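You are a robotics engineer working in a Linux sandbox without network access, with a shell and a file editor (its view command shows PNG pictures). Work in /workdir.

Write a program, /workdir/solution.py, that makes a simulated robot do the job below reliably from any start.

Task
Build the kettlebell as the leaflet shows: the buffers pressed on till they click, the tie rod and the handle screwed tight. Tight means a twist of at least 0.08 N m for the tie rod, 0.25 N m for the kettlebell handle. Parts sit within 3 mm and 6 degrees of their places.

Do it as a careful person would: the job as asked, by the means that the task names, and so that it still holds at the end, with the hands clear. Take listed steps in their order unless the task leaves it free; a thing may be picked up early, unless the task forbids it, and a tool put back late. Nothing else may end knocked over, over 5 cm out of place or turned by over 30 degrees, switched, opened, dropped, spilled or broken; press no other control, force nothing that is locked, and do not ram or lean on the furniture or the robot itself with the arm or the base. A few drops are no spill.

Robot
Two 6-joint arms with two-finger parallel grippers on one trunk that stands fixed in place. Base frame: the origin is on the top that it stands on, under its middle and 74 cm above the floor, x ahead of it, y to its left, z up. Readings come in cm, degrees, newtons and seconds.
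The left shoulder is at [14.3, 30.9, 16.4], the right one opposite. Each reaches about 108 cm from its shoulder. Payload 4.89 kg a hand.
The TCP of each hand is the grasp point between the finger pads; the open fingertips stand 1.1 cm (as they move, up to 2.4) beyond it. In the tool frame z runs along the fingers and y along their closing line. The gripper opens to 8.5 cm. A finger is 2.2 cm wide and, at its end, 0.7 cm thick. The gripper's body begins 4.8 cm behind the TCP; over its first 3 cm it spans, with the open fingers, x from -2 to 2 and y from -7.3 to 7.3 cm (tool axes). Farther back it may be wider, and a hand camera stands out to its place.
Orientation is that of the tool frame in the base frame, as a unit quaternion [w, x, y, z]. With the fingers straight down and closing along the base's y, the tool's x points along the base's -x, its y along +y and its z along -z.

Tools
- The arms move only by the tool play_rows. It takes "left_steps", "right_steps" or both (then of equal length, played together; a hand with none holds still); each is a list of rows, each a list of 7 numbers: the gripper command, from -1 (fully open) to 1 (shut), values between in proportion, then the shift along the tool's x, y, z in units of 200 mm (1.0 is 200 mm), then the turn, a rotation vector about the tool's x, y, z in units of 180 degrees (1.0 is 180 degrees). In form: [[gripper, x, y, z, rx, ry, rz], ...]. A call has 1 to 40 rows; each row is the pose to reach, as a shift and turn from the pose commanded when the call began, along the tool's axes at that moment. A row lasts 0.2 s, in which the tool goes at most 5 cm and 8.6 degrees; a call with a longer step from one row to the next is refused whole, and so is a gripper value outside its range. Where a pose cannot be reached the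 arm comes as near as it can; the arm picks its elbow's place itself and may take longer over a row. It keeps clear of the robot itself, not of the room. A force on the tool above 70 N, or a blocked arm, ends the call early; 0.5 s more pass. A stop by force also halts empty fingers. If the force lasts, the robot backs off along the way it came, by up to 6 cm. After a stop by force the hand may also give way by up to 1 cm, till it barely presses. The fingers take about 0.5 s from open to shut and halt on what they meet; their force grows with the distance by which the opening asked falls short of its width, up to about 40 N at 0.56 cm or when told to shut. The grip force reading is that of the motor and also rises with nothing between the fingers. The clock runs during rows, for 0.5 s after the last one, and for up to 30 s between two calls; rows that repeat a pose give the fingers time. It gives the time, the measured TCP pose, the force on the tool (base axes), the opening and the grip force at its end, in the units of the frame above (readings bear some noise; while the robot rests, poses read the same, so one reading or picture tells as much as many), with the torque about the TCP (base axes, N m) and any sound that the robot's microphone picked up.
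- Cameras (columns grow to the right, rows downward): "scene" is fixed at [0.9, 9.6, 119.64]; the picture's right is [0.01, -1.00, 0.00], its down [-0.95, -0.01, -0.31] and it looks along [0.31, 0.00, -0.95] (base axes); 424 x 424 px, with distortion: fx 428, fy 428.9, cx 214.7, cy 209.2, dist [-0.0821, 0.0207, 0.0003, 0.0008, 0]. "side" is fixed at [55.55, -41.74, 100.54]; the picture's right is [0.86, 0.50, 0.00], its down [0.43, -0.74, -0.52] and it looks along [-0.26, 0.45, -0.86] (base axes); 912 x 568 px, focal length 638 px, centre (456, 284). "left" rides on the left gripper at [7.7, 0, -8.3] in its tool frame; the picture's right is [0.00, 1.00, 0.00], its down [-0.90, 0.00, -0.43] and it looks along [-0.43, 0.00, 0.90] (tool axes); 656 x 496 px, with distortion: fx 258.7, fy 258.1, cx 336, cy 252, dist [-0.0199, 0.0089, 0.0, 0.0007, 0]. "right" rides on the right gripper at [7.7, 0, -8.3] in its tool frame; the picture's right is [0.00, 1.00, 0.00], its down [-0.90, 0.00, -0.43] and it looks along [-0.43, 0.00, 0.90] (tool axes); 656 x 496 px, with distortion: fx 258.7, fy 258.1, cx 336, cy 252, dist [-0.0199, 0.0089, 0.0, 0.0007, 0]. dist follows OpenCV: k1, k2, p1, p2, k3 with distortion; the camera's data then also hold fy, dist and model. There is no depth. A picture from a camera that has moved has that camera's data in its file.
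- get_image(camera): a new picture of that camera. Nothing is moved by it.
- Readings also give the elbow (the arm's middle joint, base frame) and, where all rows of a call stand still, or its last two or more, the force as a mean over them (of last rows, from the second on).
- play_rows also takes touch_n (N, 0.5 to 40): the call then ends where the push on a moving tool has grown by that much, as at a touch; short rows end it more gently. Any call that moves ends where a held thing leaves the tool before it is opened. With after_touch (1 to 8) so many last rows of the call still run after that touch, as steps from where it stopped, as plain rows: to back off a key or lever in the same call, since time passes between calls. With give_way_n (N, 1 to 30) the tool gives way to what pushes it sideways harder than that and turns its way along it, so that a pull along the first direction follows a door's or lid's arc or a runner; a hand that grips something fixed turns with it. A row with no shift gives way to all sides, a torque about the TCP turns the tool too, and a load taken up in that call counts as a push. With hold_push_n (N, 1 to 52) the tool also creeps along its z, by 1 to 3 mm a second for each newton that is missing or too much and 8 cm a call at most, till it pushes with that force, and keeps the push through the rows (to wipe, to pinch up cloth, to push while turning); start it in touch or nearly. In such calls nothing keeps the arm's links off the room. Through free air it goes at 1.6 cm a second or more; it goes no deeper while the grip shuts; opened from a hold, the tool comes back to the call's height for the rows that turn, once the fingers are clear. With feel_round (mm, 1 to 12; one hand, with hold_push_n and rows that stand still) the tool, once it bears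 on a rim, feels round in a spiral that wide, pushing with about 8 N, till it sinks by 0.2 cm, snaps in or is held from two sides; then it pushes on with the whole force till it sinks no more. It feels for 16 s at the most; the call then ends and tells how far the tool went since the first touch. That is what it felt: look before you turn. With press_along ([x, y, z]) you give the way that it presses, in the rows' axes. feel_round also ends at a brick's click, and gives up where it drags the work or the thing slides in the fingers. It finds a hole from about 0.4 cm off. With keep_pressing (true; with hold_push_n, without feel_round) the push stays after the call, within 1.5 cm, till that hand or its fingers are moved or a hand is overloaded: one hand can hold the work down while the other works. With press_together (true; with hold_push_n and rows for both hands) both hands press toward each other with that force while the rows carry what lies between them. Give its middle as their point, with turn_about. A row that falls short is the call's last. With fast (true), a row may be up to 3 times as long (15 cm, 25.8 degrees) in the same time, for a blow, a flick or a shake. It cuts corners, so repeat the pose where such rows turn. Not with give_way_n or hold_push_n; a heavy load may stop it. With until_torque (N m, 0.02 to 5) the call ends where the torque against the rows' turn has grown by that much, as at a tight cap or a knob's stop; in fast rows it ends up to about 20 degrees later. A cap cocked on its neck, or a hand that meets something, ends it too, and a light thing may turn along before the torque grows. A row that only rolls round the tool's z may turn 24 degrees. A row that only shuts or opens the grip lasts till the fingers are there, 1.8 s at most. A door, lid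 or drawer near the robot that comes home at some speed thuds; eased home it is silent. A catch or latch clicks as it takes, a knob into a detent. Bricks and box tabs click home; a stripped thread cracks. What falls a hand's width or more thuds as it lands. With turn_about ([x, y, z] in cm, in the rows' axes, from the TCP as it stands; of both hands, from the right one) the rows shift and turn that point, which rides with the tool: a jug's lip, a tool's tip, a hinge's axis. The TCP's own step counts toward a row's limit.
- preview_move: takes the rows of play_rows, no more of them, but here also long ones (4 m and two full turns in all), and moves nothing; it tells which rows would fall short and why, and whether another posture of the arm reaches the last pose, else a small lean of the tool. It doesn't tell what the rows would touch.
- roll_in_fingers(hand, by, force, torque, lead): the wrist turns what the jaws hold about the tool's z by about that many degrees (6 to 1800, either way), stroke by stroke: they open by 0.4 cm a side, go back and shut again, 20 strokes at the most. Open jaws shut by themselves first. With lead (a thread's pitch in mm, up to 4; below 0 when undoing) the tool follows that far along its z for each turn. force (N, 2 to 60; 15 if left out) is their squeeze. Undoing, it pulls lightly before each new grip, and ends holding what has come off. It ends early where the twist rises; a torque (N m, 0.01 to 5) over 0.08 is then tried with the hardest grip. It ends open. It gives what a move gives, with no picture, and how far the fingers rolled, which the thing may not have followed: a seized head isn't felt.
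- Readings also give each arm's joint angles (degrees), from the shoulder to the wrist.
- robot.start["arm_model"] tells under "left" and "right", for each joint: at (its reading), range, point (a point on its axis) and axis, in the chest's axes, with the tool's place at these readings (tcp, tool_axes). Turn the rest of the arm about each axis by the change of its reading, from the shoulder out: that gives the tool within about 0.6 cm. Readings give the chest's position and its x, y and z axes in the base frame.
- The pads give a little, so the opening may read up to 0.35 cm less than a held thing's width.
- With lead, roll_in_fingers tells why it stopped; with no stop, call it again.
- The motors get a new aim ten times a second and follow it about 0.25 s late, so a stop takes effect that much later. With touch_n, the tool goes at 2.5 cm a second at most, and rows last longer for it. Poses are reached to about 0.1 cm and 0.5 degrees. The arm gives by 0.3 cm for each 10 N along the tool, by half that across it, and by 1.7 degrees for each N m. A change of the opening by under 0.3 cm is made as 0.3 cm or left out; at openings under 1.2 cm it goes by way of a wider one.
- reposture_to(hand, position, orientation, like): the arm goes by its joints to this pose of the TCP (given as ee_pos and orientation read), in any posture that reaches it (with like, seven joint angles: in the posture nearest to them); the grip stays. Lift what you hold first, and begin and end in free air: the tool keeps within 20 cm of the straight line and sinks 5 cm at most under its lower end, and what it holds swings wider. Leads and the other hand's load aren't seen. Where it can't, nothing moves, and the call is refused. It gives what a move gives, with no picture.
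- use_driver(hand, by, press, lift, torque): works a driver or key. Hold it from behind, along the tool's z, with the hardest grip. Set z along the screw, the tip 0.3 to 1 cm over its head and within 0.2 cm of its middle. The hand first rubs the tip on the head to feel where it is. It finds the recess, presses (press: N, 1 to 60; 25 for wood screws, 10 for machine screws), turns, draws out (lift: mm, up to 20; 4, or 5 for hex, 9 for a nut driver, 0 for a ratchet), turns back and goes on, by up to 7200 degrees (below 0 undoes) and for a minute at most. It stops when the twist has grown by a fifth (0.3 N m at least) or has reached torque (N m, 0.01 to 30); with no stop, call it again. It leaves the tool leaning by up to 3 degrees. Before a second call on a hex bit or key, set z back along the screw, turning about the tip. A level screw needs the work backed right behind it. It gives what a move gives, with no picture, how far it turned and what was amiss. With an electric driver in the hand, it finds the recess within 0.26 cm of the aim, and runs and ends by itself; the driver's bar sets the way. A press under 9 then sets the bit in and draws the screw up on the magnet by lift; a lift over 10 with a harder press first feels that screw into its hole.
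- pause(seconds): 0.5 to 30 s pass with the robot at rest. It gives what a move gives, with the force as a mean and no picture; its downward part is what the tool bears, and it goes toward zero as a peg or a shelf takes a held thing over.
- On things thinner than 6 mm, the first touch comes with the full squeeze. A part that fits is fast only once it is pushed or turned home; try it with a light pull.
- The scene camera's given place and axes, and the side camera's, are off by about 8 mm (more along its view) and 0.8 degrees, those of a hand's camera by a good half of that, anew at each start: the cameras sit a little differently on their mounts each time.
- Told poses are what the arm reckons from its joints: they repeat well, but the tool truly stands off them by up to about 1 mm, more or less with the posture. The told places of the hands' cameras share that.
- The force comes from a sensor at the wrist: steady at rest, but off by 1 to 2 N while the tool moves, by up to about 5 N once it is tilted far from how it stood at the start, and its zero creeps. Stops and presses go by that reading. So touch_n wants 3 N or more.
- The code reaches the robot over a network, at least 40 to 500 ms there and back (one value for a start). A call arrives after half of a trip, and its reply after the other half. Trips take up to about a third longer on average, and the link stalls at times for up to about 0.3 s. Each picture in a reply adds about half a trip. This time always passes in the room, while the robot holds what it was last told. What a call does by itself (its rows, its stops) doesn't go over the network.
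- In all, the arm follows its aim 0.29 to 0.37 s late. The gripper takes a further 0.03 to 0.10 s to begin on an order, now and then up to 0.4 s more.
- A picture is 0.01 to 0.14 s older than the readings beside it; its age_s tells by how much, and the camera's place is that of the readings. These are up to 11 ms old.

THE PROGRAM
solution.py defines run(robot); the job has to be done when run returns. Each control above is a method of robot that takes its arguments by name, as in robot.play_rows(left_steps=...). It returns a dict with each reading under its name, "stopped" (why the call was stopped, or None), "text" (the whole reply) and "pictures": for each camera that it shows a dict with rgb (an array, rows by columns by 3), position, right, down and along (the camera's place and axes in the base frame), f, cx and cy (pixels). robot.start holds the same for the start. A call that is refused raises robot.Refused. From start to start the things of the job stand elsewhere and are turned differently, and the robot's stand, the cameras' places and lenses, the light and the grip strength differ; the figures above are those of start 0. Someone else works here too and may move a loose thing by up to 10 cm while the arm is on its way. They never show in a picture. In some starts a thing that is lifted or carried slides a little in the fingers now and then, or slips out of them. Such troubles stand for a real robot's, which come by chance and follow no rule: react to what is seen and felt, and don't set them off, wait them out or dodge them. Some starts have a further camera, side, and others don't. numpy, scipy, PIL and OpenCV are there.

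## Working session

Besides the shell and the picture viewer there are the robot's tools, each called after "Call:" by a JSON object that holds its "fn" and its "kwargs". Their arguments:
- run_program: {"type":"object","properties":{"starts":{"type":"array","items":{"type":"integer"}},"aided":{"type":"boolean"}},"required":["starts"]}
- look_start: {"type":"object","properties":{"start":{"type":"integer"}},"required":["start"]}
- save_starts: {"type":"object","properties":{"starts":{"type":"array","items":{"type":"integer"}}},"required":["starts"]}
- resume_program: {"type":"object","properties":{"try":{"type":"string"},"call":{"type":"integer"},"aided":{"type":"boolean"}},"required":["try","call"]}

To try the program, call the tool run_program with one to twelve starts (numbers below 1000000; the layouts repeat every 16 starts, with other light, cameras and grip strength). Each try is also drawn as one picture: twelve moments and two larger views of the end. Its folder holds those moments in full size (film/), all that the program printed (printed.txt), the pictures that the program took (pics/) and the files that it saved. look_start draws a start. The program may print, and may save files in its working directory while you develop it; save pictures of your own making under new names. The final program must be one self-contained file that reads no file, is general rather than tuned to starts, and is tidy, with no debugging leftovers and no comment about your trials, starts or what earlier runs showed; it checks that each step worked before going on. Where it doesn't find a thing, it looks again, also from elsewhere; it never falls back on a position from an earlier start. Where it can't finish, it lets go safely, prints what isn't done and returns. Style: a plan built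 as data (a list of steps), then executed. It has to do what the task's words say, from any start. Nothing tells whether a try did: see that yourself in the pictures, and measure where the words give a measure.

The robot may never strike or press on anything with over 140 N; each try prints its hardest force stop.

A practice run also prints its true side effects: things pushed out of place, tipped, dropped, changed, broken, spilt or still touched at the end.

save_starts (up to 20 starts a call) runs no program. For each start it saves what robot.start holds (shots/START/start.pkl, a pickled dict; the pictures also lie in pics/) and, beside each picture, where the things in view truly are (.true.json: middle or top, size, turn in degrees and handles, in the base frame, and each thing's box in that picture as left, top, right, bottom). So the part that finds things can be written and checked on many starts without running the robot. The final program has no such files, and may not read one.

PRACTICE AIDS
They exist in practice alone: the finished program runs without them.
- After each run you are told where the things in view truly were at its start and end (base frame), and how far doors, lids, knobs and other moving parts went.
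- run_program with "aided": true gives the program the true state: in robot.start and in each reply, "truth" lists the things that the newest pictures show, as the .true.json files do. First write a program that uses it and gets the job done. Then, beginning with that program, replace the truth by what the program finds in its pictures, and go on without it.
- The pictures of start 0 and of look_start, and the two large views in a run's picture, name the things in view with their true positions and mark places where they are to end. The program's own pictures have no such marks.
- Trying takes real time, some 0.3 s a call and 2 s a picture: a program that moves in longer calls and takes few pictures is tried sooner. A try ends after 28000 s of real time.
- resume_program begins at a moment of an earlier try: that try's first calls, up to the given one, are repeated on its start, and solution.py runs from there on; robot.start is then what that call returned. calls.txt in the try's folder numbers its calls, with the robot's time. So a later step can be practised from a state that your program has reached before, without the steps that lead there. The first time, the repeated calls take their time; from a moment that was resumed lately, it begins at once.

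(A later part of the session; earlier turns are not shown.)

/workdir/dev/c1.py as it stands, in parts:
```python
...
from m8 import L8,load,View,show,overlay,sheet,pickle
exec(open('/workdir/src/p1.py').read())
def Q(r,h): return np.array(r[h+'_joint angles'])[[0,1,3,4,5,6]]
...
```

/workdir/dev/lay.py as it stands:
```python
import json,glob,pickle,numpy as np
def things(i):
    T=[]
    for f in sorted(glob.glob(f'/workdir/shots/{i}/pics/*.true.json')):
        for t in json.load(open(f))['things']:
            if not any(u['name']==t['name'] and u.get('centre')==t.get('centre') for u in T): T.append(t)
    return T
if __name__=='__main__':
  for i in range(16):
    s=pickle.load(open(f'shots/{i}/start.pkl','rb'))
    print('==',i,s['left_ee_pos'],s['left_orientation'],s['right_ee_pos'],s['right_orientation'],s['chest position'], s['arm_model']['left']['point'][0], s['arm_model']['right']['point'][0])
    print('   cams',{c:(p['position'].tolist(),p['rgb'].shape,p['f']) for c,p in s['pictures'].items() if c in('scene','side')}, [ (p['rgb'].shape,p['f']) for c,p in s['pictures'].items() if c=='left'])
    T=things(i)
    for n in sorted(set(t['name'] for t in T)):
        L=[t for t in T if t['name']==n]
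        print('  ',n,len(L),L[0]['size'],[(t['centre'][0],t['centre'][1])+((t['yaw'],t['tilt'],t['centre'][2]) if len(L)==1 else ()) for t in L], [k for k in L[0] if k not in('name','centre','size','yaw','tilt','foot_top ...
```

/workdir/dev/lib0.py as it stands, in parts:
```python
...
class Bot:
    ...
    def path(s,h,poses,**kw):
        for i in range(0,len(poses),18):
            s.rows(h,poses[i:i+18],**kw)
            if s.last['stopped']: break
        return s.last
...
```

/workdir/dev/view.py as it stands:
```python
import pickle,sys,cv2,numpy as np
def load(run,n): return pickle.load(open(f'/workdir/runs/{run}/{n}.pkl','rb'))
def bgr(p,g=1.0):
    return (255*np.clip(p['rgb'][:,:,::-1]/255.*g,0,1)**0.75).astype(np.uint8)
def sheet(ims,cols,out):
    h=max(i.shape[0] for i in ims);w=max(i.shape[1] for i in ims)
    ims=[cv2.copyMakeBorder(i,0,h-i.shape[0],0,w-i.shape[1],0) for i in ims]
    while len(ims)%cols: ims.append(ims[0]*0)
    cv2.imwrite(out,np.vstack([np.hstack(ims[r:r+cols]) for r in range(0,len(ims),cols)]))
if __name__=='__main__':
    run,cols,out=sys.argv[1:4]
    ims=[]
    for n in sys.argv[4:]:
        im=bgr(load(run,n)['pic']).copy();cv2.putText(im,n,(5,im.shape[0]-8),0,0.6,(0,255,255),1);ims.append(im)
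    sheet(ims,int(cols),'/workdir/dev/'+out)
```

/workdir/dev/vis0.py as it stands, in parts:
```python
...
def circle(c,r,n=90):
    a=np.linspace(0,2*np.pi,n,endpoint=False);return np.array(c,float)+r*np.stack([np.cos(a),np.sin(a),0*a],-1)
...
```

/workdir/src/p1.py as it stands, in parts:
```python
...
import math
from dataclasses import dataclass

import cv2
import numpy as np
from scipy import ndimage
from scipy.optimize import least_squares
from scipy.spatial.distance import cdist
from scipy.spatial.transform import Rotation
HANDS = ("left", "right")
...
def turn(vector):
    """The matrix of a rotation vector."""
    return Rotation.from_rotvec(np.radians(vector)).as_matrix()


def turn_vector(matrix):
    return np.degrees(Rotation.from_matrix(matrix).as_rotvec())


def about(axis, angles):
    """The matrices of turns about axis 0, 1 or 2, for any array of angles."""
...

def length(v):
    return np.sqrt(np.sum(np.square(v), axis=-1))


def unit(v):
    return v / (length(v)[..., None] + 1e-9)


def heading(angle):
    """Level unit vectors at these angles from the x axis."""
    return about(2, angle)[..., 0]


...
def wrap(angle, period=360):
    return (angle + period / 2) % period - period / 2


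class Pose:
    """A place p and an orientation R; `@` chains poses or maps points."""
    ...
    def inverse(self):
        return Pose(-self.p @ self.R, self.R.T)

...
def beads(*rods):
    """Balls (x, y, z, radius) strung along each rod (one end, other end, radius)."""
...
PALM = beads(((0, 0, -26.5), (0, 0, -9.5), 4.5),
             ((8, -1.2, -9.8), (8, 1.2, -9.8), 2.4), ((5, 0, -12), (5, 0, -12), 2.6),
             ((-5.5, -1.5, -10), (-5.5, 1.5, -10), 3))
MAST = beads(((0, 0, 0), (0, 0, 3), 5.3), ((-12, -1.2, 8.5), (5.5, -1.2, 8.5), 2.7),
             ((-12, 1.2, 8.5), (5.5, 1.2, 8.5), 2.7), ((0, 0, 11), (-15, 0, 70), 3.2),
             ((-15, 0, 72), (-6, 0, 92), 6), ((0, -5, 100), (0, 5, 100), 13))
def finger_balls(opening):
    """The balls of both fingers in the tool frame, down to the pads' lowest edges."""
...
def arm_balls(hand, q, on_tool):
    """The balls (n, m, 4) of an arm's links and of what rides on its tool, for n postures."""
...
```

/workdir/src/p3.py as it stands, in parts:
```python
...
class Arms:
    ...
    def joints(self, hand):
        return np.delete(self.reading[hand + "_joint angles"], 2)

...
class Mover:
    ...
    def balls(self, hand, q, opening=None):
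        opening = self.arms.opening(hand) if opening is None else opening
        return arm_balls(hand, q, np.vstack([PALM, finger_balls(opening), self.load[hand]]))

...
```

```bash
cd /workdir && cat > src/p2.py <<'E'


# ---------------------------------------------------------------- the parts
# An outline maps places of an eye (..., 1, 3) to points on a part's contours,
# their tangents, and whether they face the eye; all in the part's own frame.

SEAT_RING = 4.1
SEATS = SEAT_RING * heading(np.arange(0, 360, 60))


def edge(points, tangents, face, wall):
    """A sharp edge between two surfaces with these normals."""
    def outline(eye):
        ray = eye - points
        return points + 0 * ray, tangents + 0 * ray, (dot(ray, face) > 0) | (dot(ray, wall) > 0)
    return outline


def rim(radius, z, face=1, wall=1, centre=(0, 0), count=None):
    """The edge of a face that looks up (1) or down (-1), at an outer (1) or inner (-1) wall."""
    out = heading(np.linspace(0, 360, count or round(14 + 7 * radius), endpoint=False))
    return edge(radius * out + [*centre[:2], z], np.cross(Z, out), face * Z, wall * out)


def hexagon(radius, z, face=1, wall=1):
    """The same for the rounded hexagon that runs at this distance round the six seats."""
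    angles, shares = [-15, 0, 15] + [30] * 7, np.r_[0, 0, 0, np.linspace(0, 1, 7)][:, None]
    out = np.vstack([heading(np.add(angles, 60 * k)) for k in range(6)])
    spine = np.vstack([SEATS[k - 1] + shares * (SEATS[k] - SEATS[k - 1]) for k in (1, 2, 3, 4, 5, 0)])
    return edge(spine + radius * out + z * Z, np.cross(Z, out), face * Z, wall * out)


def streak(a, b, count):
    """A straight line that shows from all sides."""
    return edge(np.linspace(a, b, count), unit(np.subtract(b, a)), Z, -Z)


def bar(points, radius):
    """Both silhouettes of a round bar along these points."""
    tangents = np.tile(unit(np.gradient(points, axis=0)), (2, 1))
    sides = np.repeat([[1], [-1]], len(points), axis=0)
    points = np.tile(points, (2, 1))

    def outline(eye):
        ray = eye - points
        ray = ray - tangents * dot(ray, tangents)[..., None]
        sine = (radius / length(ray)[..., None]).clip(max=1)
        out = sine * unit(ray) + sides * np.sqrt(1 - sine ** 2) * np.cross(tangents, unit(ray))
        return points + radius * out, tangents + 0 * ray, sine[..., 0] < 0.8
    return outline


def barrel(radius, low, high, count):
    return bar(np.linspace(low * Z, high * Z, count), radius)


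def dome(radius, centre, low, high):
    """The silhouette of a ball, between two heights."""
    cosines, sines, _ = heading(np.arange(0, 360, 4)).T[..., None]

    def outline(eye):
        ray = eye - centre * Z
        sine = (radius / length(ray)[..., None]).clip(max=1)
        u = unit(np.cross(ray, X))
        v = np.cross(unit(ray), u)
        out = sine * unit(ray) + np.sqrt(1 - sine ** 2) * (cosines * u + sines * v)
        points = centre * Z + radius * out
        return points, cosines * v - sines * u, (points[..., 2] > low) & (points[..., 2] < high)
    return outline


def below(opening, z, inner):
    """What shows of an outline through a round opening at height z."""
    def outline(eye):
        points, tangents, seen = inner(eye)
        crossing = points + (eye - points) * (z - points[..., 2:]) / (eye[..., 2:] - points[..., 2:])
        return points, tangents, seen & (length(crossing[..., :2]) < opening - 0.15)
    return outline


def joined(*outlines):
    def outline(eye):
        points, tangents, seen = zip(*(part(eye) for part in outlines))
        return np.concatenate(points, -2), np.concatenate(tangents, -2), np.concatenate(seen, -1)
    return outline


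def handle_loop(count):
    """The middle line of the handle's bar, a trapezium with round corners, from boss to boss."""
    slant = 12.44
    corners = (((3.53, 0, 3.74), 2.06, -90, -slant), ((3.21, 0, 6.74), 3.01, -slant, 90))
    half = np.vstack([(2.6, 0, 1.68), *(centre + radius * heading(np.linspace(a, b, 12))[:, [0, 2, 1]]
                                        for centre, radius, a, b in corners)])
    line = np.vstack([half, half[::-1] * [-1, 1, 1]])
    run = np.r_[0, np.cumsum(length(np.diff(line, axis=0)))]
    return np.transpose([np.interp(np.linspace(0, run[-1], count), run, c) for c in line.T])


def red(r, g, b, white):
    return r > 1.6 * np.maximum(g, b) + 5


def yellow(r, g, b, white):
    return (g > 1.3 * b + 3) & (r > 0.95 * g) & (r < 1.5 * g)


def blue(r, g, b, white):
    return (b > 1.7 * r + 5) & (b > 1.3 * g)


def dark(r, g, b, white):
    return np.maximum(r, b) < 0.55 * white


def grey(r, g, b, white):
    return (np.abs(r - b) < 0.25 * g) & (g > 0.25 * white)


@dataclass(eq=False)
class Kind:
    name: str
    outline: object
    tint: object          # tells the pixels that have its colour
    core: np.ndarray      # points inside it
    body: np.ndarray      # balls that cover it
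    radius: float         # it stays within this of its z axis
    rests: tuple = ((Pose(), 0),)   # how it can rest, each with the turn that brings it round


def lying(pitch, z):
    return Pose(z * Z, about(0, pitch))


def girdle(radius, z, size, count):
    return np.c_[radius * heading(np.arange(count) * 360 / count) + z * Z, np.full(count, size)]


BASE = Kind(
    "base",
    joined(rim(8.18, 6.6), rim(7.66, 6.6, wall=-1), below(7.66, 6.6, hexagon(2.17, 4.4, wall=-1)),
           below(7.66, 6.6, rim(0.5, 2.4, wall=-1))),
    dark, girdle(5.5, 5, 0, 8)[:, :3], girdle(6.3, 4.6, 2.2, 18), 8.2, ((Pose(), 60),))
CARRIER = Kind(
    "carrier",
    joined(hexagon(2.05, 2.8), hexagon(2.05, 0, face=-1), rim(1.28, 5.6), rim(0.85, 5.6, wall=-1),
           *(rim(1.785, 2.8, wall=-1, centre=seat, count=18) for seat in SEATS)),
    yellow, girdle(1.9, 2.5, 0, 6)[:, :3],
    np.vstack([girdle(4.6, 1.5, 1.9, 12), beads(((0, 0, 1.5), (0, 0, 4.5), 1.5))]), 6.2, ((Pose(), 60),))
WEIGHT = Kind(
    "weight",
    joined(rim(1.64, 6.9), rim(0.58, 7.5, count=12), barrel(1.7, 0.6, 6.4, 9), rim(1.7, 0, face=-1, count=16)),
    grey, np.array([3 * Z, 5 * Z]), beads(((0, 0, 1.5), (0, 0, 5.8), 1.85)), 1.7)
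BUFFER = Kind(
    "buffer",
    joined(rim(1.2, 1.2), rim(1.2, 0, face=-1), barrel(1.2, 0.4, 0.8, 2)),
    red, np.array([0.6 * Z]), girdle(0.5, 0.6, 0.8, 5), 1.2)
ROD = Kind(
    "tie rod",
    joined(barrel(0.75, 5.5, 12.3, 16), barrel(0.47, 13.4, 15.6, 5), rim(0.47, 15.9)),
    yellow, np.array([9 * Z, 11 * Z]), beads(((0, 0, 0.7), (0, 0, 15.2), 0.85)), 0.75)
SHELL = Kind(
    "shell",
    joined(dome(8.14, 0.74, 1.0, 8.0), rim(2.167, 9.85), rim(0.54, 9.85, wall=-1)),
    blue, girdle(4.5, 5, 0, 6)[:, :3],
    np.vstack([girdle(4.3, 3.2, 3.8, 8), [[0, 0, 5, 4], [0, 0, 8, 2.6]]]), 8.2)
HANDLE = Kind(
    "handle",
    joined(bar(handle_loop(56), 1.277), barrel(2.03, 0.2, 0.4, 2), rim(2.03, 0, face=-1), rim(2.03, 2.96)),
    dark, handle_loop(12), np.vstack([np.c_[handle_loop(24), np.full(24, 1.4)], [0, 0, 1.5, 2.3]]), 8.1,
    ((lying(96.4, 2.4), 360),))


# ---------------------------------------------------------------- seeing

def first_hits(eye, rays, balls):
    """How far each ray goes till the first ball that it meets."""
    centres = balls[:, :3] - eye
    along = (rays @ centres.T).astype(np.float32)
    hit = (along > 0) & (along ** 2 > dot(centres, centres) - balls[:, 3] ** 2)
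    return np.where(hit, along, np.inf).min(axis=-1, initial=np.inf)


class View:
    """A picture of a hand camera, with the tools' poses and with what the robot hides in it."""
    CELL = 4

    def __init__(self, picture, hand, tools, mounts, screens):
        self.hand, self.tools, self.mounts = hand, tools, mounts
        self.image = cv2.GaussianBlur(picture["rgb"].astype(np.float32), (0, 0), 0.6)
        self.focus = np.array([picture["f"], picture.get("fy", picture["f"])])
        self.centre = np.array([picture["cx"], picture["cy"]])
        self.lens = np.array(picture.get("dist", np.zeros(5)))
        self.size = np.array(self.image.shape[1::-1])
        self.white = np.percentile(self.image[::8, ::8, 1], 85)
        cells = np.mgrid[:self.size[1] // self.CELL + 1, :self.size[0] // self.CELL + 1][::-1]
        flat = ((np.dstack(cells) + 0.5) * self.CELL - self.centre) / self.focus
        rays = unit(np.dstack([flat, np.ones(flat.shape[:2])]))
        screens = np.c_[self.camera.inverse() @ screens[:, :3], screens[:, 3]]
        ahead = screens[:, 2] > np.maximum(screens[:, 3], 0.5 * length(screens[:, :3]) - screens[:, 3])
        self.depth = first_hits(np.zeros(3), rays, screens[ahead])

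    @property
    def camera(self):
        return self.tools[self.hand] @ self.mounts[self.hand]

    def project(self, points):
        """Pixels of points in the camera's frame, and whether they are in plain view."""
        flat = (points[..., :2] / points[..., 2:].clip(1)).clip(-3, 3)
        x, y, square = flat[..., :1], flat[..., 1:], dot(flat, flat)[..., None]
        k1, k2, p1, p2, k3 = self.lens
        flat = flat * (1 + square * (k1 + square * (k2 + square * k3)) + 2 * p1 * y + 2 * p2 * x)
        pixels = (flat + square * [p2, p1]) * self.focus + self.centre
        inside = np.all((pixels > 4) & (pixels < self.size - 5), axis=-1) & (points[..., 2] > 1)
        return pixels, inside & (self.pick(self.depth, pixels / self.CELL - 0.5) > length(points))

    @staticmethod
    def pick(image, pixels):
        column, row = np.moveaxis(np.rint(pixels).astype(int), -1, 0)
        return image[row.clip(0, image.shape[0] - 1), column.clip(0, image.shape[1] - 1)]

    def trace(self, outline, pose, screens=None, camera=None):
        """Pixels, normals and visibility of an outline; the pose may have many places."""
        camera = camera or self.camera
        eye = ((camera.p - pose.p) @ pose.R)[..., None, :]
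        points, tangents, seen = outline(eye)
        if screens is not None:
            rays = (points - eye) @ pose.R.T
            seen = seen & (first_hits(camera.p, unit(rays), screens) > length(rays))
        R = pose.R.T @ camera.R
        points, tangents = (points - eye) @ R, tangents @ R
        pixels, clear = self.project(points)
        along = tangents[..., :2] * points[..., 2:] - points[..., :2] * tangents[..., 2:]
        return pixels, unit(along)[..., ::-1] * [1, -1], seen & clear

    def tinted(self, tint):
        return tint(*np.moveaxis(self.image, -1, 0), self.white)

    @cached_property
    def grain(self):
        """How sure an edge is near each pixel, as a vector at twice its normal's angle."""
        image = cv2.GaussianBlur(self.image, (0, 0), 0.7)
        gx, gy = (cv2.Sobel(image, -1, *order, scale=1 / 8) for order in ((1, 0), (0, 1)))
        xx, yy, xy = dot(gx, gx), dot(gy, gy), dot(gx, gy)
        field = np.dstack([xx - yy, 2 * xy]) / (xx + yy + 4)[..., None]
        return cv2.GaussianBlur(field, (0, 0), 1.3)

    def edges(self, pixels, normals, span):
        """Offsets along the normals to the best edges within a span, and whether there is one."""
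        offsets = np.arange(-span - 1.5, span + 1.6, 0.25)
        line = pixels[:, None] + offsets[:, None] * normals[:, None]
        side = normals[:, None, ::-1] * [1, -1]
        profile = sum(cv2.remap(self.image, (line + k * side).astype(np.float32), None, cv2.INTER_LINEAR,
                                borderMode=cv2.BORDER_REPLICATE) for k in (-1, 0, 1)) / 3
        slope = 4 * length(ndimage.gaussian_filter1d(profile, 2, axis=1, order=1))
        before, here, after = slope[:, 5:-7], slope[:, 6:-6], slope[:, 7:-5]
        merit = here * ((here > before) & (here >= after)) / (1 + (1.5 * offsets[6:-6] / span) ** 2)
        best = np.arange(len(pixels)), merit.argmax(axis=1)
        shift = (after - before)[best] / np.maximum((2 * here - before - after)[best], 1e-6) / 8
        return offsets[6:-6][best[1]] + shift.clip(-0.2, 0.2), (merit[best] > 0) & (here[best] > 2)


def nudged(pose, x):
    """A pose shifted by x[:3] and turned by x[3:], about its own origin."""
    return Pose(pose.p + x[:3], turn(x[3:6]) @ pose.R)


def adjust(views, trace, spread, spans):
    """Finds the numbers x, each 0 give or take its spread, for which trace(view, x) lies on
    the pictures' edges. Also gives, for each view, the points seen and those on an edge."""
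    spread = np.array(spread, float)
    x, steps = np.zeros(len(spread)), np.diag(spread)[spread > 0]
    for span in spans:
        misses, slopes, counts = [], [], []
        for view in views:
            pixels, normals, seen = trace(view, x)
            offsets, found = view.edges(pixels, normals, span)
            use = seen & found
            misses.append(offsets[use])
            slopes.append(np.transpose([1e3 * dot(trace(view, x + step / 1e3)[0] - pixels, normals)[use]
                                        for step in steps]))
            counts.append((seen.sum(), (use & (np.abs(offsets) < 0.8)).sum()))
        miss, slope = np.concatenate(misses), np.vstack(slopes)
        scaled, move = x[spread > 0] / spread[spread > 0], np.zeros(len(steps))
        for _ in range(10):
            weighted = slope.T / (0.3 + (span / 5) ** 2) / (1 + ((miss - slope @ move) * 5 / span) ** 2)
            move = np.linalg.solve(weighted @ slope + np.eye(len(steps)), weighted @ miss - scaled)
        x = x + move @ steps
    return x, np.array(counts)


def support(counts):
    """The share of an outline's points that lie on edges; few points count for less."""
    seen, matched = counts.sum(axis=0)
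    return matched / (seen + 8)


def fit(views, outline, pose, spread, spans=(5, 3, 2, 1.5), screens=None):
    """The pose near a guess that puts an outline on the pictures' edges, and its support."""
    x, counts = adjust(views, lambda view, x: view.trace(outline, nudged(pose, x), screens), spread, spans)
    return nudged(pose, x), support(counts)


def likeness(views, outline, places, R):
    """How well an outline, at each of many places, runs along edges."""
    total, count = np.zeros((2, len(places)))
    for view in views:
        shown = np.flatnonzero(view.project(view.camera.inverse() @ places)[1])
        for some in np.array_split(shown, len(shown) // 2000 + 1):
            pixels, normals, seen = view.trace(outline, Pose(places[some], R))
            nx, ny = np.moveaxis(normals, -1, 0)
            grain = view.pick(view.grain, pixels)
            total[some] += dot(grain[..., 0] * (nx * nx - ny * ny) + grain[..., 1] * 2 * nx * ny, seen)
            count[some] += seen.sum(axis=-1)
    return total / (count + 20)


def search(views, kind, rest, period, low, high, tries):
    """Poses in which a kind may rest between two corners, with their support, best first."""
    cell, margin = 0.5, 24
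    axes = [np.arange(a - margin * cell, b + margin * cell, cell) for a, b in zip(low, high)]
    grid = np.dstack(np.meshgrid(*axes, 0, indexing="ij"))
    level = (rest @ kind.core)[:, 2].mean()
    hits, looks = np.zeros((2, *grid.shape[:2]))
    for view in views:
        pixels, seen = view.project(view.camera.inverse() @ (grid + level * Z))
        hits += seen & view.pick(view.tinted(kind.tint), pixels)
        looks += seen
    hull, (rows, columns) = hits / (looks + 0.1), grid.shape[:2]
    best, turns = np.zeros((2, rows - 2 * margin, columns - 2 * margin))
    places = grid[margin:-margin, margin:-margin] + rest.p
    for yaw in np.arange(0, max(period, 1), 6):
        R = about(2, yaw) @ rest.R
        cells = np.rint(kind.core @ R[:2].T / cell).astype(int) + margin
        gate = np.mean([hull[i:i + len(best), j:j + best.shape[1]] for i, j in cells], axis=0) > 0.7
        score = np.zeros(best.shape)
        score[gate] = likeness(views, kind.outline, places[gate], R)
        turns[score > best], best = yaw, np.maximum(best, score)
    peaks = np.argwhere((best > 0.03) & (best == ndimage.maximum_filter(best, 7)))
    peaks = sorted(map(tuple, peaks), key=lambda peak: -best[peak])[:tries]
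    fits = [(*fit(views, kind.outline, Pose(places[peak], about(2, turns[peak]) @ rest.R),
                (1, 1, 0, 0, 0, 10 * bool(period))), best[peak]) for peak in peaks]
    return sorted(fits, key=lambda found: -found[1])
E
python3 - <<'E'
s=open('/workdir/src/p1.py').read()
s=s.replace('from dataclasses import dataclass\n','from dataclasses import dataclass\nfrom functools import cached_property\n').replace('from scipy.optimize import least_squares\n','')
s=s.replace('''def length(v):
    return np.sqrt(np.sum(np.square(v), axis=-1))
''','''def dot(a, b):
    return np.einsum("...i,...i", a, b)


def length(v):
    return np.sqrt(dot(v, v))
''')
open('/workdir/src/p1.py','w').write(s)
import math,numpy as np
# handle corner centres
C=np.array([[5.182,0],[6.96,8.068],[-6.96,8.068],[-5.182,0]])
for i,r in enumerate((2.057,3.012)):
    a=C[i-1]-C[i];b=C[i+1]-C[i];a/=np.linalg.norm(a);b/=np.linalg.norm(b);half=math.acos(a@b)/2
    m=(a+b)/np.linalg.norm(a+b);print(C[i]+m*r/math.sin(half)+[0,1.682])
print(math.degrees(math.atan2(6.96-5.182,8.068)))
E
cat > dev/off.py <<'E'
import sys,glob,pickle,time;sys.path.insert(0,'/workdir/dev')
exec(''.join(open(f'/workdir/src/{p}.py').read() for p in('p1','p2','p3')))
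from lay import things
from view import sheet
np.set_printoptions(precision=3,suppress=True,linewidth=200)
def rd_pose(r,h):
    w,*xyz=r[h+'_orientation'];return Pose(r[h+'_ee_pos'],Rotation.from_quat([*xyz,w]).as_matrix())
def cam_pose(p): return Pose(p['position'],Rotation.from_matrix(np.c_[p['right'],p['down'],p['along']]).as_matrix())
NOM=Pose((7.68,0,-8.31),turn([0,-25.49,0])@about(2,90))
def mkview(f,mounts,hand=None):
    d=pickle.load(open(f,'rb'));r=d['read'];h=hand or d['hand']
    tools={k:rd_pose(r,k) for k in HANDS}
    scr=np.vstack([MAST]+[arm_balls(k,np.delete(r[k+'_joint angles'],2),np.vstack([PALM,finger_balls(r[k+'_width'])]))[0] for k in HANDS])
    v=View(d['pic'],h,tools,mounts,scr);v.name=f.split('/')[-1][:-4];v.read=r;v.pic=d['pic'];return v
def survey(s):
    run=f'/workdir/runs/{"015" if s<8 else "016"}_start{s}';mounts={h:NOM for h in HANDS}
    return {v.name:v for v in (mkview(f,mounts) for f in sorted(glob.glob(run+'/[rl]*.pkl')))},mounts
def show(v,items,g=1.2,zoom=1,centre=None,half=100,mask=False):
    im=v.image
    if mask: im=im.copy();m=cv2.resize((v.depth<1e5).astype(np.uint8),None,fx=4,fy=4,interpolation=0)[:496,:656]>0;im[m,0]+=60
    o=np.zeros(2) if centre is None else v.project(v.camera.inverse()@np.array(centre,float))[0]-half
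    size=(int(656*zoom),int(496*zoom)) if centre is None else (int(2*half*zoom),)*2
    im=cv2.warpAffine(im,np.array([[zoom,0,-o[0]*zoom],[0,zoom,-o[1]*zoom]],float),size,flags=cv2.INTER_CUBIC)
    im=(255*np.clip(im[:,:,::-1]/255*g,0,1)**0.7).astype(np.uint8).copy()
    for outline,pose in items:
        px,n,seen=v.trace(outline,pose);off,found=v.edges(px,n,1.5)
        for q,ok in zip((px[seen]-o)*zoom,(found&(abs(off)<.8))[seen]): cv2.circle(im,(int(round(q[0])),int(round(q[1]))),1 if zoom>1.5 else 0,(0,255,0) if ok else (0,0,255),-1)
    cv2.putText(im,getattr(v,'name',''),(3,14),0,0.5,(0,255,255),1)
    return im
E
cat > dev/t2.py <<'E'
from off import *
s=int(sys.argv[1])
t=time.time();V,M=survey(s);print('load',time.time()-t)
print(V['r0'].tools['right'].inverse().R@cam_pose(V['r0'].pic).R, NOM.R)
S=[V[f'r{i}'] for i in range(8)]
items=[]
for kind in (BASE,CARRIER,SHELL,HANDLE,ROD,BUFFER,WEIGHT):
    t=time.time();F=search(S,kind,*kind.rests[0],(-4,-55),(58,66),10 if kind in(WEIGHT,BUFFER) else 3)
    print(kind.name,'%.1fs'%(time.time()-t))
    for P,sup,b in F: print('   ',P.p,round(P.yaw,1),round(sup,2),round(b,2))
    items+=[(kind.outline,f[0]) for f in F[:6 if kind in(WEIGHT,BUFFER) else 1]]
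for t in things(s): print(t['name'],t['centre'][:2],end='; ')
sheet([show(V[n],items,mask=True) for n in('r0','r3','r4','r7')],2,'/workdir/dev/a.png')
E
cd dev && python3 t2.py 0
```

```text
[3.52895718 3.739     ]
[3.21195189 6.738     ]
12.428009125311338
load 0.3437817096710205
[[ 0.    -0.903 -0.43 ]
 [ 1.    -0.     0.002]
 [-0.002 -0.43   0.903]] [[ 0.    -0.903 -0.43 ]
 [ 1.     0.     0.   ]
 [ 0.    -0.43   0.903]]
base 3.1s
    [28.525  9.991  0.   ] 11.8 0.45 0.66
    [ 56.098 -52.001   0.   ] 30.0 0.39 0.16
    [ 13.788 -22.655   0.   ] 6.9 0.26 0.34
carrier 0.9s
    [35.191 37.444  0.   ] 6.0 0.49 0.54
    [33.535 33.774  0.   ] 5.9 0.31 0.26
    [32.621 40.746  0.   ] 7.9 0.28 0.21
shell 0.1s
    [ 36.261 -18.2     0.   ] 0.0 0.55 0.64
handle 12.4s
    [ 16.685 -18.001   2.4  ] -31.1 0.5 0.66
    [ 10.368 -27.273   2.4  ] 146.0 0.45 0.56
    [20.34  12.605  2.4  ] 71.6 0.27 0.32
tie rod 0.1s
    [30.384 -3.328  0.   ] 0.0 0.6 0.33
    [ -1.659 -54.373   0.   ] 0.0 0.43 0.04
buffer 0.2s
    [37.346 -4.447  0.   ] 0.0 0.54 0.58
    [13.685  4.629  0.   ] 0.0 0.49 0.6
    [18.946 -8.214  0.   ] 0.0 0.47 0.66
    [12.461 -2.473  0.   ] 0.0 0.45 0.63
    [44.406  6.637  0.   ] 0.0 0.39 0.55
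    [42.495 16.936  0.   ] 0.0 0.37 0.57
weight 1.4s
    [ 7.218 28.294  0.   ] 0.0 0.62 0.3
    [ 9.605 13.537  0.   ] 0.0 0.46 0.44
    [ -0.934 -38.046   0.   ] 0.0 0.44 0.21
    [24.801 24.746  0.   ] 0.0 0.42 0.35
    [ -3.914 -36.367   0.   ] 0.0 0.33 0.27
    [ 18.077 -21.338   0.   ] 0.0 0.33 0.22
    [51.443 -0.576  0.   ] 0.0 0.27 0.22
    [52.53  19.647  0.   ] 0.0 0.27 0.2
    [42.844 17.249  0.   ] 0.0 0.25 0.18
    [-2.01  36.114  0.   ] 0.0 0.2 0.22
kettlebell base [28.9, 9.8]; weight carrier [35.7, 37.5]; steel weight [9.7, 13.5]; steel weight [7.4, 28.4]; steel weight [21.2, 46.7]; steel weight [33.4, 49.7]; steel weight [25.1, 24.8]; steel weight [38.6, 56.5]; top shell [36.4, -18.4]; rubber buffer [43.0, 17.4]; rubber buffer [19.0, -8.2]; rubber buffer [37.5, -4.5]; rubber buffer [12.5, -2.8]; rubber buffer [13.8, 4.4]; rubber buffer [44.9, 6.4]; tie rod [30.5, -3.5]; 
```

```bash
cd /workdir && python3 - <<'E'
s=open('src/p2.py').read()
s=s.replace('''def edge(points, tangents, face, wall):
    """A sharp edge between two surfaces with these normals."""
    def outline(eye):
        ray = eye - points
        return points + 0 * ray, tangents + 0 * ray, (dot(ray, face) > 0) | (dot(ray, wall) > 0)
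    return outline


def rim(radius, z, face=1, wall=1, centre=(0, 0), count=None):''','''def edge(points, tangents, face, wall, graze=0.07):
    """A sharp edge between a face and a wall; left out where the wall shows as a mere sliver."""
    def outline(eye):
        ray = unit(eye - points)
        to_face, to_wall = dot(ray, face), dot(ray, wall)
        return points + 0 * ray, tangents + 0 * ray, (to_face * to_wall < 0) | (to_wall > graze)
    return outline


def rim(radius, z, face=1, wall=1, centre=(0, 0), count=None, graze=0.07):''')
s=s.replace("np.cross(Z, out), face * Z, wall * out)\n\n\ndef hexagon","np.cross(Z, out), face * Z, wall * out, graze)\n\n\ndef hexagon")
s=s.replace('''joined(rim(8.18, 6.6), rim(7.66, 6.6, wall=-1), below(7.66, 6.6, hexagon(2.17, 4.4, wall=-1)),
           below(7.66, 6.6, rim(0.5, 2.4, wall=-1))),''','''joined(rim(8.18, 6.6, graze=0.35), dome(8.18, 6.6, 1, 6.6), rim(7.66, 6.6, wall=-1),
           below(7.66, 6.6, joined(hexagon(2.17, 4.4, wall=-1), rim(0.5, 2.4, wall=-1)))),''')
s=s.replace('''    hull, (rows, columns) = hits / (looks + 0.1), grid.shape[:2]
''','''    hull, (rows, columns) = hits / (looks + 0.1), grid.shape[:2]
    if kind.tint is dark:
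        hull += 0.25 - ndimage.uniform_filter(hull, 61).clip(0.25)
''')
s+='''

def calibrated(views, mount, outline, pose):
    """The mount of a camera, and the pose of an upright thing that it saw from many sides."""
    def trace(view, x):
        camera = view.tools[view.hand] @ nudged(mount, x[6:])
        return view.trace(outline, nudged(pose, x), camera=camera)

    spread = (1, 1, 0, 0, 0, 5, 0.5, 0.5, 0.5, 0.6, 0.6, 0.6)
    x, counts = adjust(views, trace, spread, (12, 8, 6, 4, 3, 2, 1.5, 1.5))
    return nudged(mount, x[6:]), nudged(pose, x), counts
'''
open('src/p2.py','w').write(s)
E
cat > dev/t3.py <<'E'
from off import *
out={}
for s in map(int,sys.argv[1:] or range(16)):
    V,M=survey(s);T=things(s);tb=[t for t in T if t['name']=='kettlebell base'][0]
    F=search([V[f'r{i}'] for i in (0,3,4,7)],BASE,*BASE.rests[0],(15,-25),(55,30),2);B=F[0][0]
    for h,names in (('right',[f'r{i}' for i in range(8,14)]),('left',[f'l{i}' for i in range(6,12)])):
        W=[V[n] for n in names if n in V];t=time.time()
        M[h],P,c=calibrated(W,NOM,BASE.outline,B);B=P
        per=np.array([fit([v],BASE.outline,P,(1,1,0,0,0,5),(2,1.5))[0].p[:2]-P.p[:2] for v in W])
        print(s,h[0],M[h].p-NOM.p,turn_vector(M[h].R@NOM.R.T),P.p[:2]-tb['centre'][:2],round(wrap(P.yaw-tb['yaw'],60),2),(c[:,1]/c[:,0]).round(2),'%.3f'%abs(per).max(),'%.1fs'%(time.time()-t))
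    out[s]={h:(M[h].p,M[h].R) for h in M}
if len(out)==16: pickle.dump(out,open('mounts.pkl','wb'))
sheet([show(v,[(BASE.outline,P)],centre=P.p+6*Z,half=130,zoom=2,g=2) for v in W],3,'/workdir/dev/a.png')
E
cd dev && python3 t3.py
```

```text
0 r [-0.142 -0.523 -0.468] [-0.414  0.461  0.091] [-0.127 -0.055] 0.39 [1.   1.   1.   1.   1.   0.93] 0.011 0.2s
0 l [ 0.182 -0.332  0.596] [ 0.103 -0.499  0.078] [ 0.02  -0.001] 0.27 [1.   1.   1.   0.95 0.99 0.92] 0.038 0.2s
1 r [ 0.294  0.196 -0.739] [ 0.294 -0.094 -0.2  ] [-0.07  -0.033] 0.6 [1.   1.   0.97 1.   1.   0.94] 0.029 0.2s
1 l [-0.299  0.328 -0.24 ] [-0.113  0.575 -0.533] [ 0.01  -0.037] 0.46 [1.   1.   0.99 1.   0.99 0.95] 0.019 0.2s
2 r [-0.424  0.142 -0.339] [ 0.047 -0.063  0.361] [ 0.017 -0.028] -0.08 [1.   1.   0.99 1.   1.   0.91] 0.021 0.2s
2 l [ 0.689  0.005 -0.948] [-0.448 -0.626 -0.077] [-0.042 -0.004] 0.04 [1.   1.   0.98 1.   1.   0.93] 0.016 0.2s
3 r [-0.305 -0.094 -0.159] [-0.111 -0.212 -0.058] [-0.076 -0.109] 0.14 [1.   0.98 1.   1.   1.   0.94] 0.024 0.2s
3 l [ 0.097 -0.004 -0.258] [-0.084 -0.25   0.021] [-0.025 -0.025] 0.31 [1.   1.   1.   1.   1.   0.95] 0.016 0.2s
4 r [-0.56  -0.24   0.002] [-0.228 -0.333 -0.611] [0.014 0.019] -0.21 [1.   1.   0.98 0.99 1.   0.91] 0.033 0.2s
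4 l [ 0.394 -0.26   0.301] [ 0.166 -0.163 -0.278] [ 0.06  -0.051] -0.09 [1.   1.   0.98 1.   1.   0.84] 0.014 0.2s
5 r [ 0.31  -0.151  0.092] [-0.215 -0.39   0.279] [-0.057 -0.025] 0.23 [1.   1.   1.   0.99 1.   0.94] 0.015 0.2s
5 l [ 0.137  0.544 -0.288] [ 0.19   0.095 -0.306] [ 0.042 -0.006] 0.12 [1.   1.   0.99 1.   0.96 0.88] 0.029 0.2s
6 r [-0.094 -0.108  0.43 ] [-0.021  0.026  0.116] [0.009 0.011] 0.42 [0.99 0.9  1.   1.   1.   0.93] 0.052 0.2s
6 l [-0.158 -0.094  0.257] [ 0.122 -0.262  0.093] [0.012 0.009] 0.14 [1.   1.   0.98 1.   0.99 0.82] 0.010 0.2s
7 r [-0.3   -0.012  0.206] [-0.056  0.332  0.125] [-0.055 -0.036] 0.34 [1.   0.99 0.99 1.   1.   0.81] 0.056 0.2s
7 l [-0.389 -0.218  0.024] [-0.394  0.153 -0.056] [ 0.031 -0.027] 0.3 [1.   1.   0.99 1.   0.97 0.96] 0.025 0.2s
8 r [-0.275 -0.187  0.723] [-0.304 -0.003  0.611] [-0.025  0.016] 0.22 [1.   1.   1.   1.   1.   0.97] 0.027 0.2s
8 l [ 0.071 -0.365 -0.087] [ 0.326 -0.445 -0.398] [0.006 0.013] 0.81 [0.99 1.   1.   1.   0.99 0.94] 0.031 0.2s
9 r [ 0.568  0.107 -0.306] [0.113 0.183 0.135] [-0.018 -0.09 ] -0.51 [0.98 1.   0.99 1.   1.   0.94] 0.022 0.2s
9 l [ 0.019  0.104 -0.35 ] [-0.142 -0.318  0.26 ] [ 0.024 -0.059] -0.51 [1.   1.   1.   0.86 0.99 0.92] 0.057 0.2s
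10 r [ 0.605  0.04  -0.957] [-0.32  -0.212 -0.152] [0.027 0.005] -0.45 [1.   0.99 0.98 1.   1.   0.92] 0.027 0.2s
10 l [ 0.005 -0.146 -0.589] [-0.253  0.037 -0.065] [0.052 0.033] -0.22 [1.   1.   0.99 1.   0.97 0.92] 0.025 0.2s
11 r [ 0.055  0.093 -0.674] [-0.221 -0.09   0.201] [0.061 0.027] 0.45 [1.   1.   1.   1.   1.   0.91] 0.018 0.2s
11 l [ 0.27   0.622 -0.458] [ 0.288  0.351 -0.655] [-0.012  0.062] 0.8 [1.   1.   1.   1.   1.   0.96] 0.037 0.2s
12 r [ 0.023 -0.19  -0.603] [-0.303  0.02  -0.542] [-0.016  0.   ] 0.39 [1.   1.   0.98 1.   1.   0.92] 0.017 0.2s
12 l [-0.09  -0.253  0.37 ] [ 0.317 -0.246 -0.287] [-0.004  0.025] 0.53 [1.   1.   1.   1.   0.93 0.94] 0.032 0.2s
13 r [-0.13  -0.544 -0.795] [-0.474  0.239  0.076] [-0.01  -0.014] -0.41 [0.97 1.   0.98 1.   0.99 0.92] 0.023 0.2s
13 l [ 0.353 -0.266 -0.768] [-0.256 -0.473 -0.631] [-0.053 -0.019] -0.6 [1.   1.   1.   1.   1.   0.83] 0.008 0.2s
14 r [-0.239  0.105  0.42 ] [ 0.046 -0.485 -0.081] [-0.059  0.003] -0.3 [1.   1.   0.96 0.98 1.   0.91] 0.042 0.2s
14 l [-0.234 -0.018 -0.156] [-0.605 -0.241 -0.064] [-0.022  0.008] -0.14 [1.   1.   0.99 1.   1.   0.92] 0.013 0.2s
15 r [-0.453 -0.51  -0.301] [-0.488  0.286 -0.342] [0.086 0.083] -0.46 [0.99 1.   0.96 1.   1.   0.93] 0.024 0.2s
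15 l [-0.026  0.508  0.527] [ 0.217  0.07  -0.156] [0.067 0.017] -0.43 [1.   1.   1.   1.   1.   0.94] 0.017 0.2s
```

```bash
cd /workdir && cat >> dev/off.py <<'E'
def cal(s):
    V,M=survey(s)
    for h,(p,R) in pickle.load(open('/workdir/dev/mounts.pkl','rb'))[s].items(): M[h]=Pose(p,R)
    return V,M
NAMES={'base':'kettlebell base','carrier':'weight carrier','weight':'steel weight','buffer':'rubber buffer','tie rod':'tie rod','shell':'top shell','handle':'handle'}
E
cat > dev/t4.py <<'E'
from off import *
for s in map(int,sys.argv[1:] or range(16)):
    V,M=cal(s);T=things(s);S=list(V.values());line=f'{s:2d} '
    for kind in (CARRIER,SHELL,HANDLE,ROD,BUFFER,WEIGHT):
        t=time.time();F=search(S,kind,*kind.rests[0],(-4,-55),(58,66),14 if kind in(WEIGHT,BUFFER) else 3)
        tr=np.array([t['centre'][:2] for t in T if t['name']==NAMES[kind.name]]).reshape(-1,2)
        if kind is HANDLE: good=F[:1];bad=F[1:];err=0;line+=f'[{(F[0][0]@(5*Z))[:2].round()} {F[0][0].yaw:.0f}]'
        else:
            d=[length(tr-f[0].p[:2]).min() for f in F];good=[f for f,e in zip(F,d) if e<.6];bad=[f for f,e in zip(F,d) if e>=.6];err=max([e for e in d if e<.6],default=9)
        line+=f" {kind.name[:3]} {len(good)} {min([f[1] for f in good],default=0):.2f}/{max([f[1] for f in bad],default=0):.2f} e{err:.2f} {time.time()-t:.0f}s|"
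        if kind is WEIGHT: line+=f' {bad[0][0].p[:2].round()} like {min(f[2] for f in good):.2f}/{max(f[2] for f in bad):.2f}'
    print(line,flush=True)
E
cd dev && (python3 t4.py 0 1 2 3 4 5 6 7 > /tmp/a.txt & python3 t4.py 8 9 10 11 12 13 14 15 > /tmp/b.txt; wait; cat /tmp/a.txt /tmp/b.txt)
```

```text
 0  car 1 0.63/0.28 e0.05 3s| she 1 0.75/0.16 e0.04 0s|[[ 14. -22.] -33] han 1 0.65/0.30 e0.00 15s| tie 1 0.59/0.00 e0.04 0s| buf 6 0.61/0.00 e0.12 1s| wei 6 0.49/0.31 e0.13 6s| [ -2. -40.] like 0.33/0.30
 1  car 1 0.79/0.31 e0.02 3s| she 1 0.76/0.00 e0.10 0s|[[ 31. -41.] -5] han 1 0.72/0.29 e0.00 14s| tie 1 0.68/0.00 e0.08 0s| buf 6 0.63/0.00 e0.12 1s| wei 6 0.60/0.27 e0.16 6s| [55. -5.] like 0.35/0.29
 2  car 1 0.77/0.31 e0.03 3s| she 1 0.73/0.00 e0.11 0s|[[ 26. -52.] -135] han 1 0.58/0.27 e0.00 12s| tie 1 0.70/0.00 e0.02 0s| buf 6 0.65/0.00 e0.09 1s| wei 6 0.50/0.31 e0.15 5s| [4. 1.] like 0.36/0.21
 3  car 1 0.81/0.31 e0.06 3s| she 1 0.74/0.16 e0.09 0s|[[ 34. -48.] -19] han 1 0.66/0.33 e0.00 13s| tie 1 0.70/0.00 e0.10 0s| buf 6 0.67/0.00 e0.12 1s| wei 6 0.59/0.33 e0.09 6s| [ 35. -44.] like 0.32/0.23
 4  car 1 0.75/0.34 e0.04 3s| she 1 0.69/0.00 e0.01 0s|[[ 34. -36.] 88] han 1 0.67/0.32 e0.00 14s| tie 1 0.67/0.00 e0.03 0s| buf 6 0.63/0.00 e0.07 1s| wei 6 0.52/0.34 e0.10 6s| [1. 3.] like 0.40/0.22
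 5  car 1 0.77/0.28 e0.11 3s| she 1 0.82/0.16 e0.04 0s|[[ 39. -43.] -32] han 1 0.76/0.27 e0.00 15s| tie 1 0.70/0.00 e0.03 0s| buf 6 0.60/0.00 e0.08 1s| wei 6 0.53/0.32 e0.15 6s| [ 40. -40.] like 0.40/0.22
 6  car 1 0.84/0.32 e0.06 2s| she 1 0.86/0.00 e0.01 0s|[[ 23. -48.] 24] han 1 0.78/0.36 e0.00 14s| tie 1 0.71/0.00 e0.01 0s| buf 6 0.70/0.00 e0.07 1s| wei 6 0.59/0.32 e0.14 6s| [ 2. -4.] like 0.39/0.21
 7  car 1 0.75/0.33 e0.05 3s| she 1 0.76/0.00 e0.10 0s|[[ 35. -49.] -173] han 1 0.65/0.32 e0.00 15s| tie 1 0.55/0.00 e0.09 0s| buf 6 0.59/0.00 e0.09 1s| wei 6 0.53/0.28 e0.14 6s| [ 49. -16.] like 0.38/0.25
 8  car 1 0.75/0.31 e0.03 3s| she 1 0.57/0.23 e0.05 0s|[[ 37. -44.] 61] han 1 0.61/0.33 e0.00 13s| tie 1 0.52/0.00 e0.04 0s| buf 6 0.51/0.00 e0.09 1s| wei 6 0.53/0.32 e0.16 5s| [ 3. -3.] like 0.41/0.24
 9  car 1 0.79/0.29 e0.12 2s| she 1 0.81/0.00 e0.11 0s|[[ 44. -42.] -170] han 1 0.69/0.35 e0.00 14s| tie 1 0.72/0.00 e0.04 0s| buf 6 0.65/0.00 e0.14 1s| wei 6 0.63/0.35 e0.18 6s| [ 3. -3.] like 0.42/0.22
10  car 1 0.79/0.38 e0.11 3s| she 1 0.72/0.00 e0.01 0s|[[ 40. -50.] -124] han 1 0.56/0.32 e0.00 13s| tie 1 0.64/0.00 e0.04 0s| buf 6 0.59/0.00 e0.11 1s| wei 6 0.58/0.41 e0.21 5s| [ -3. -40.] like 0.34/0.23
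11  car 1 0.77/0.33 e0.12 3s| she 1 0.74/0.00 e0.07 0s|[[ 13. -21.] -145] han 1 0.81/0.33 e0.00 14s| tie 1 0.74/0.41 e0.07 0s| buf 6 0.72/0.00 e0.14 1s| wei 6 0.42/0.31 e0.32 5s| [ 4. -1.] like 0.19/0.26
12  car 1 0.79/0.31 e0.10 3s| she 1 0.81/0.17 e0.02 0s|[[ 24. -47.] 7] han 1 0.75/0.32 e0.00 13s| tie 1 0.74/0.00 e0.02 0s| buf 6 0.64/0.00 e0.08 1s| wei 6 0.55/0.32 e0.15 5s| [ 2. -3.] like 0.37/0.24
13  car 1 0.74/0.29 e0.01 3s| she 1 0.64/0.18 e0.06 0s|[[ 22. -37.] 145] han 1 0.59/0.31 e0.00 14s| tie 1 0.62/0.00 e0.04 0s| buf 6 0.55/0.00 e0.06 1s| wei 6 0.49/0.32 e0.18 5s| [2. 3.] like 0.43/0.25
14  car 1 0.86/0.33 e0.05 3s| she 1 0.82/0.00 e0.02 0s|[[ 21. -51.] 88] han 1 0.66/0.34 e0.00 14s| tie 1 0.76/0.00 e0.01 0s| buf 6 0.70/0.00 e0.09 1s| wei 6 0.63/0.32 e0.07 5s| [ 3. -3.] like 0.37/0.25
15  car 1 0.73/0.31 e0.04 3s| she 1 0.79/0.20 e0.09 0s|[[ 20. -20.] 139] han 1 0.67/0.35 e0.00 15s| tie 1 0.73/0.00 e0.06 0s| buf 6 0.64/0.00 e0.11 1s| wei 6 0.46/0.32 e0.18 5s| [1. 3.] like 0.28/0.22
```

```bash
cd /workdir && cat > dev/t5.py <<'E'
from off import *
ims=[]
for s,names in((0,('r1','r2','r5')),(2,('r1','r2','r5')),(14,('r1','r2','r7'))):
    V,M=cal(s)
    for n in names:
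        v=V[n];g=np.dstack(np.meshgrid(np.arange(85,-35,-.25),np.arange(85,-115,-.33),0,indexing='ij'))
        px,ok=v.project(v.camera.inverse()@g);im=cv2.remap(v.image,px.astype(np.float32),None,1)*(0.4+0.6*ok[...,None])
        im=(255*np.clip(im[:,:,::-1]/200,0,1)**.7).astype(np.uint8).copy()
        for y in range(80,-115,-20): cv2.putText(im,str(y),(int((85-y)/.33),12),0,.35,(0,255,255));cv2.line(im,(int((85-y)/.33),0),(int((85-y)/.33),6),(0,255,255))
        for x in range(80,-35,-20): cv2.putText(im,'-%d'%x if x>=0 else '- %d'%x,(0,int((85-x)*4)+4),0,.35,(0,255,255))
        ims.append(im)
sheet(ims,3,'/workdir/dev/a.png')
E
cd dev && python3 t5.py
```

```text
(no output)
```

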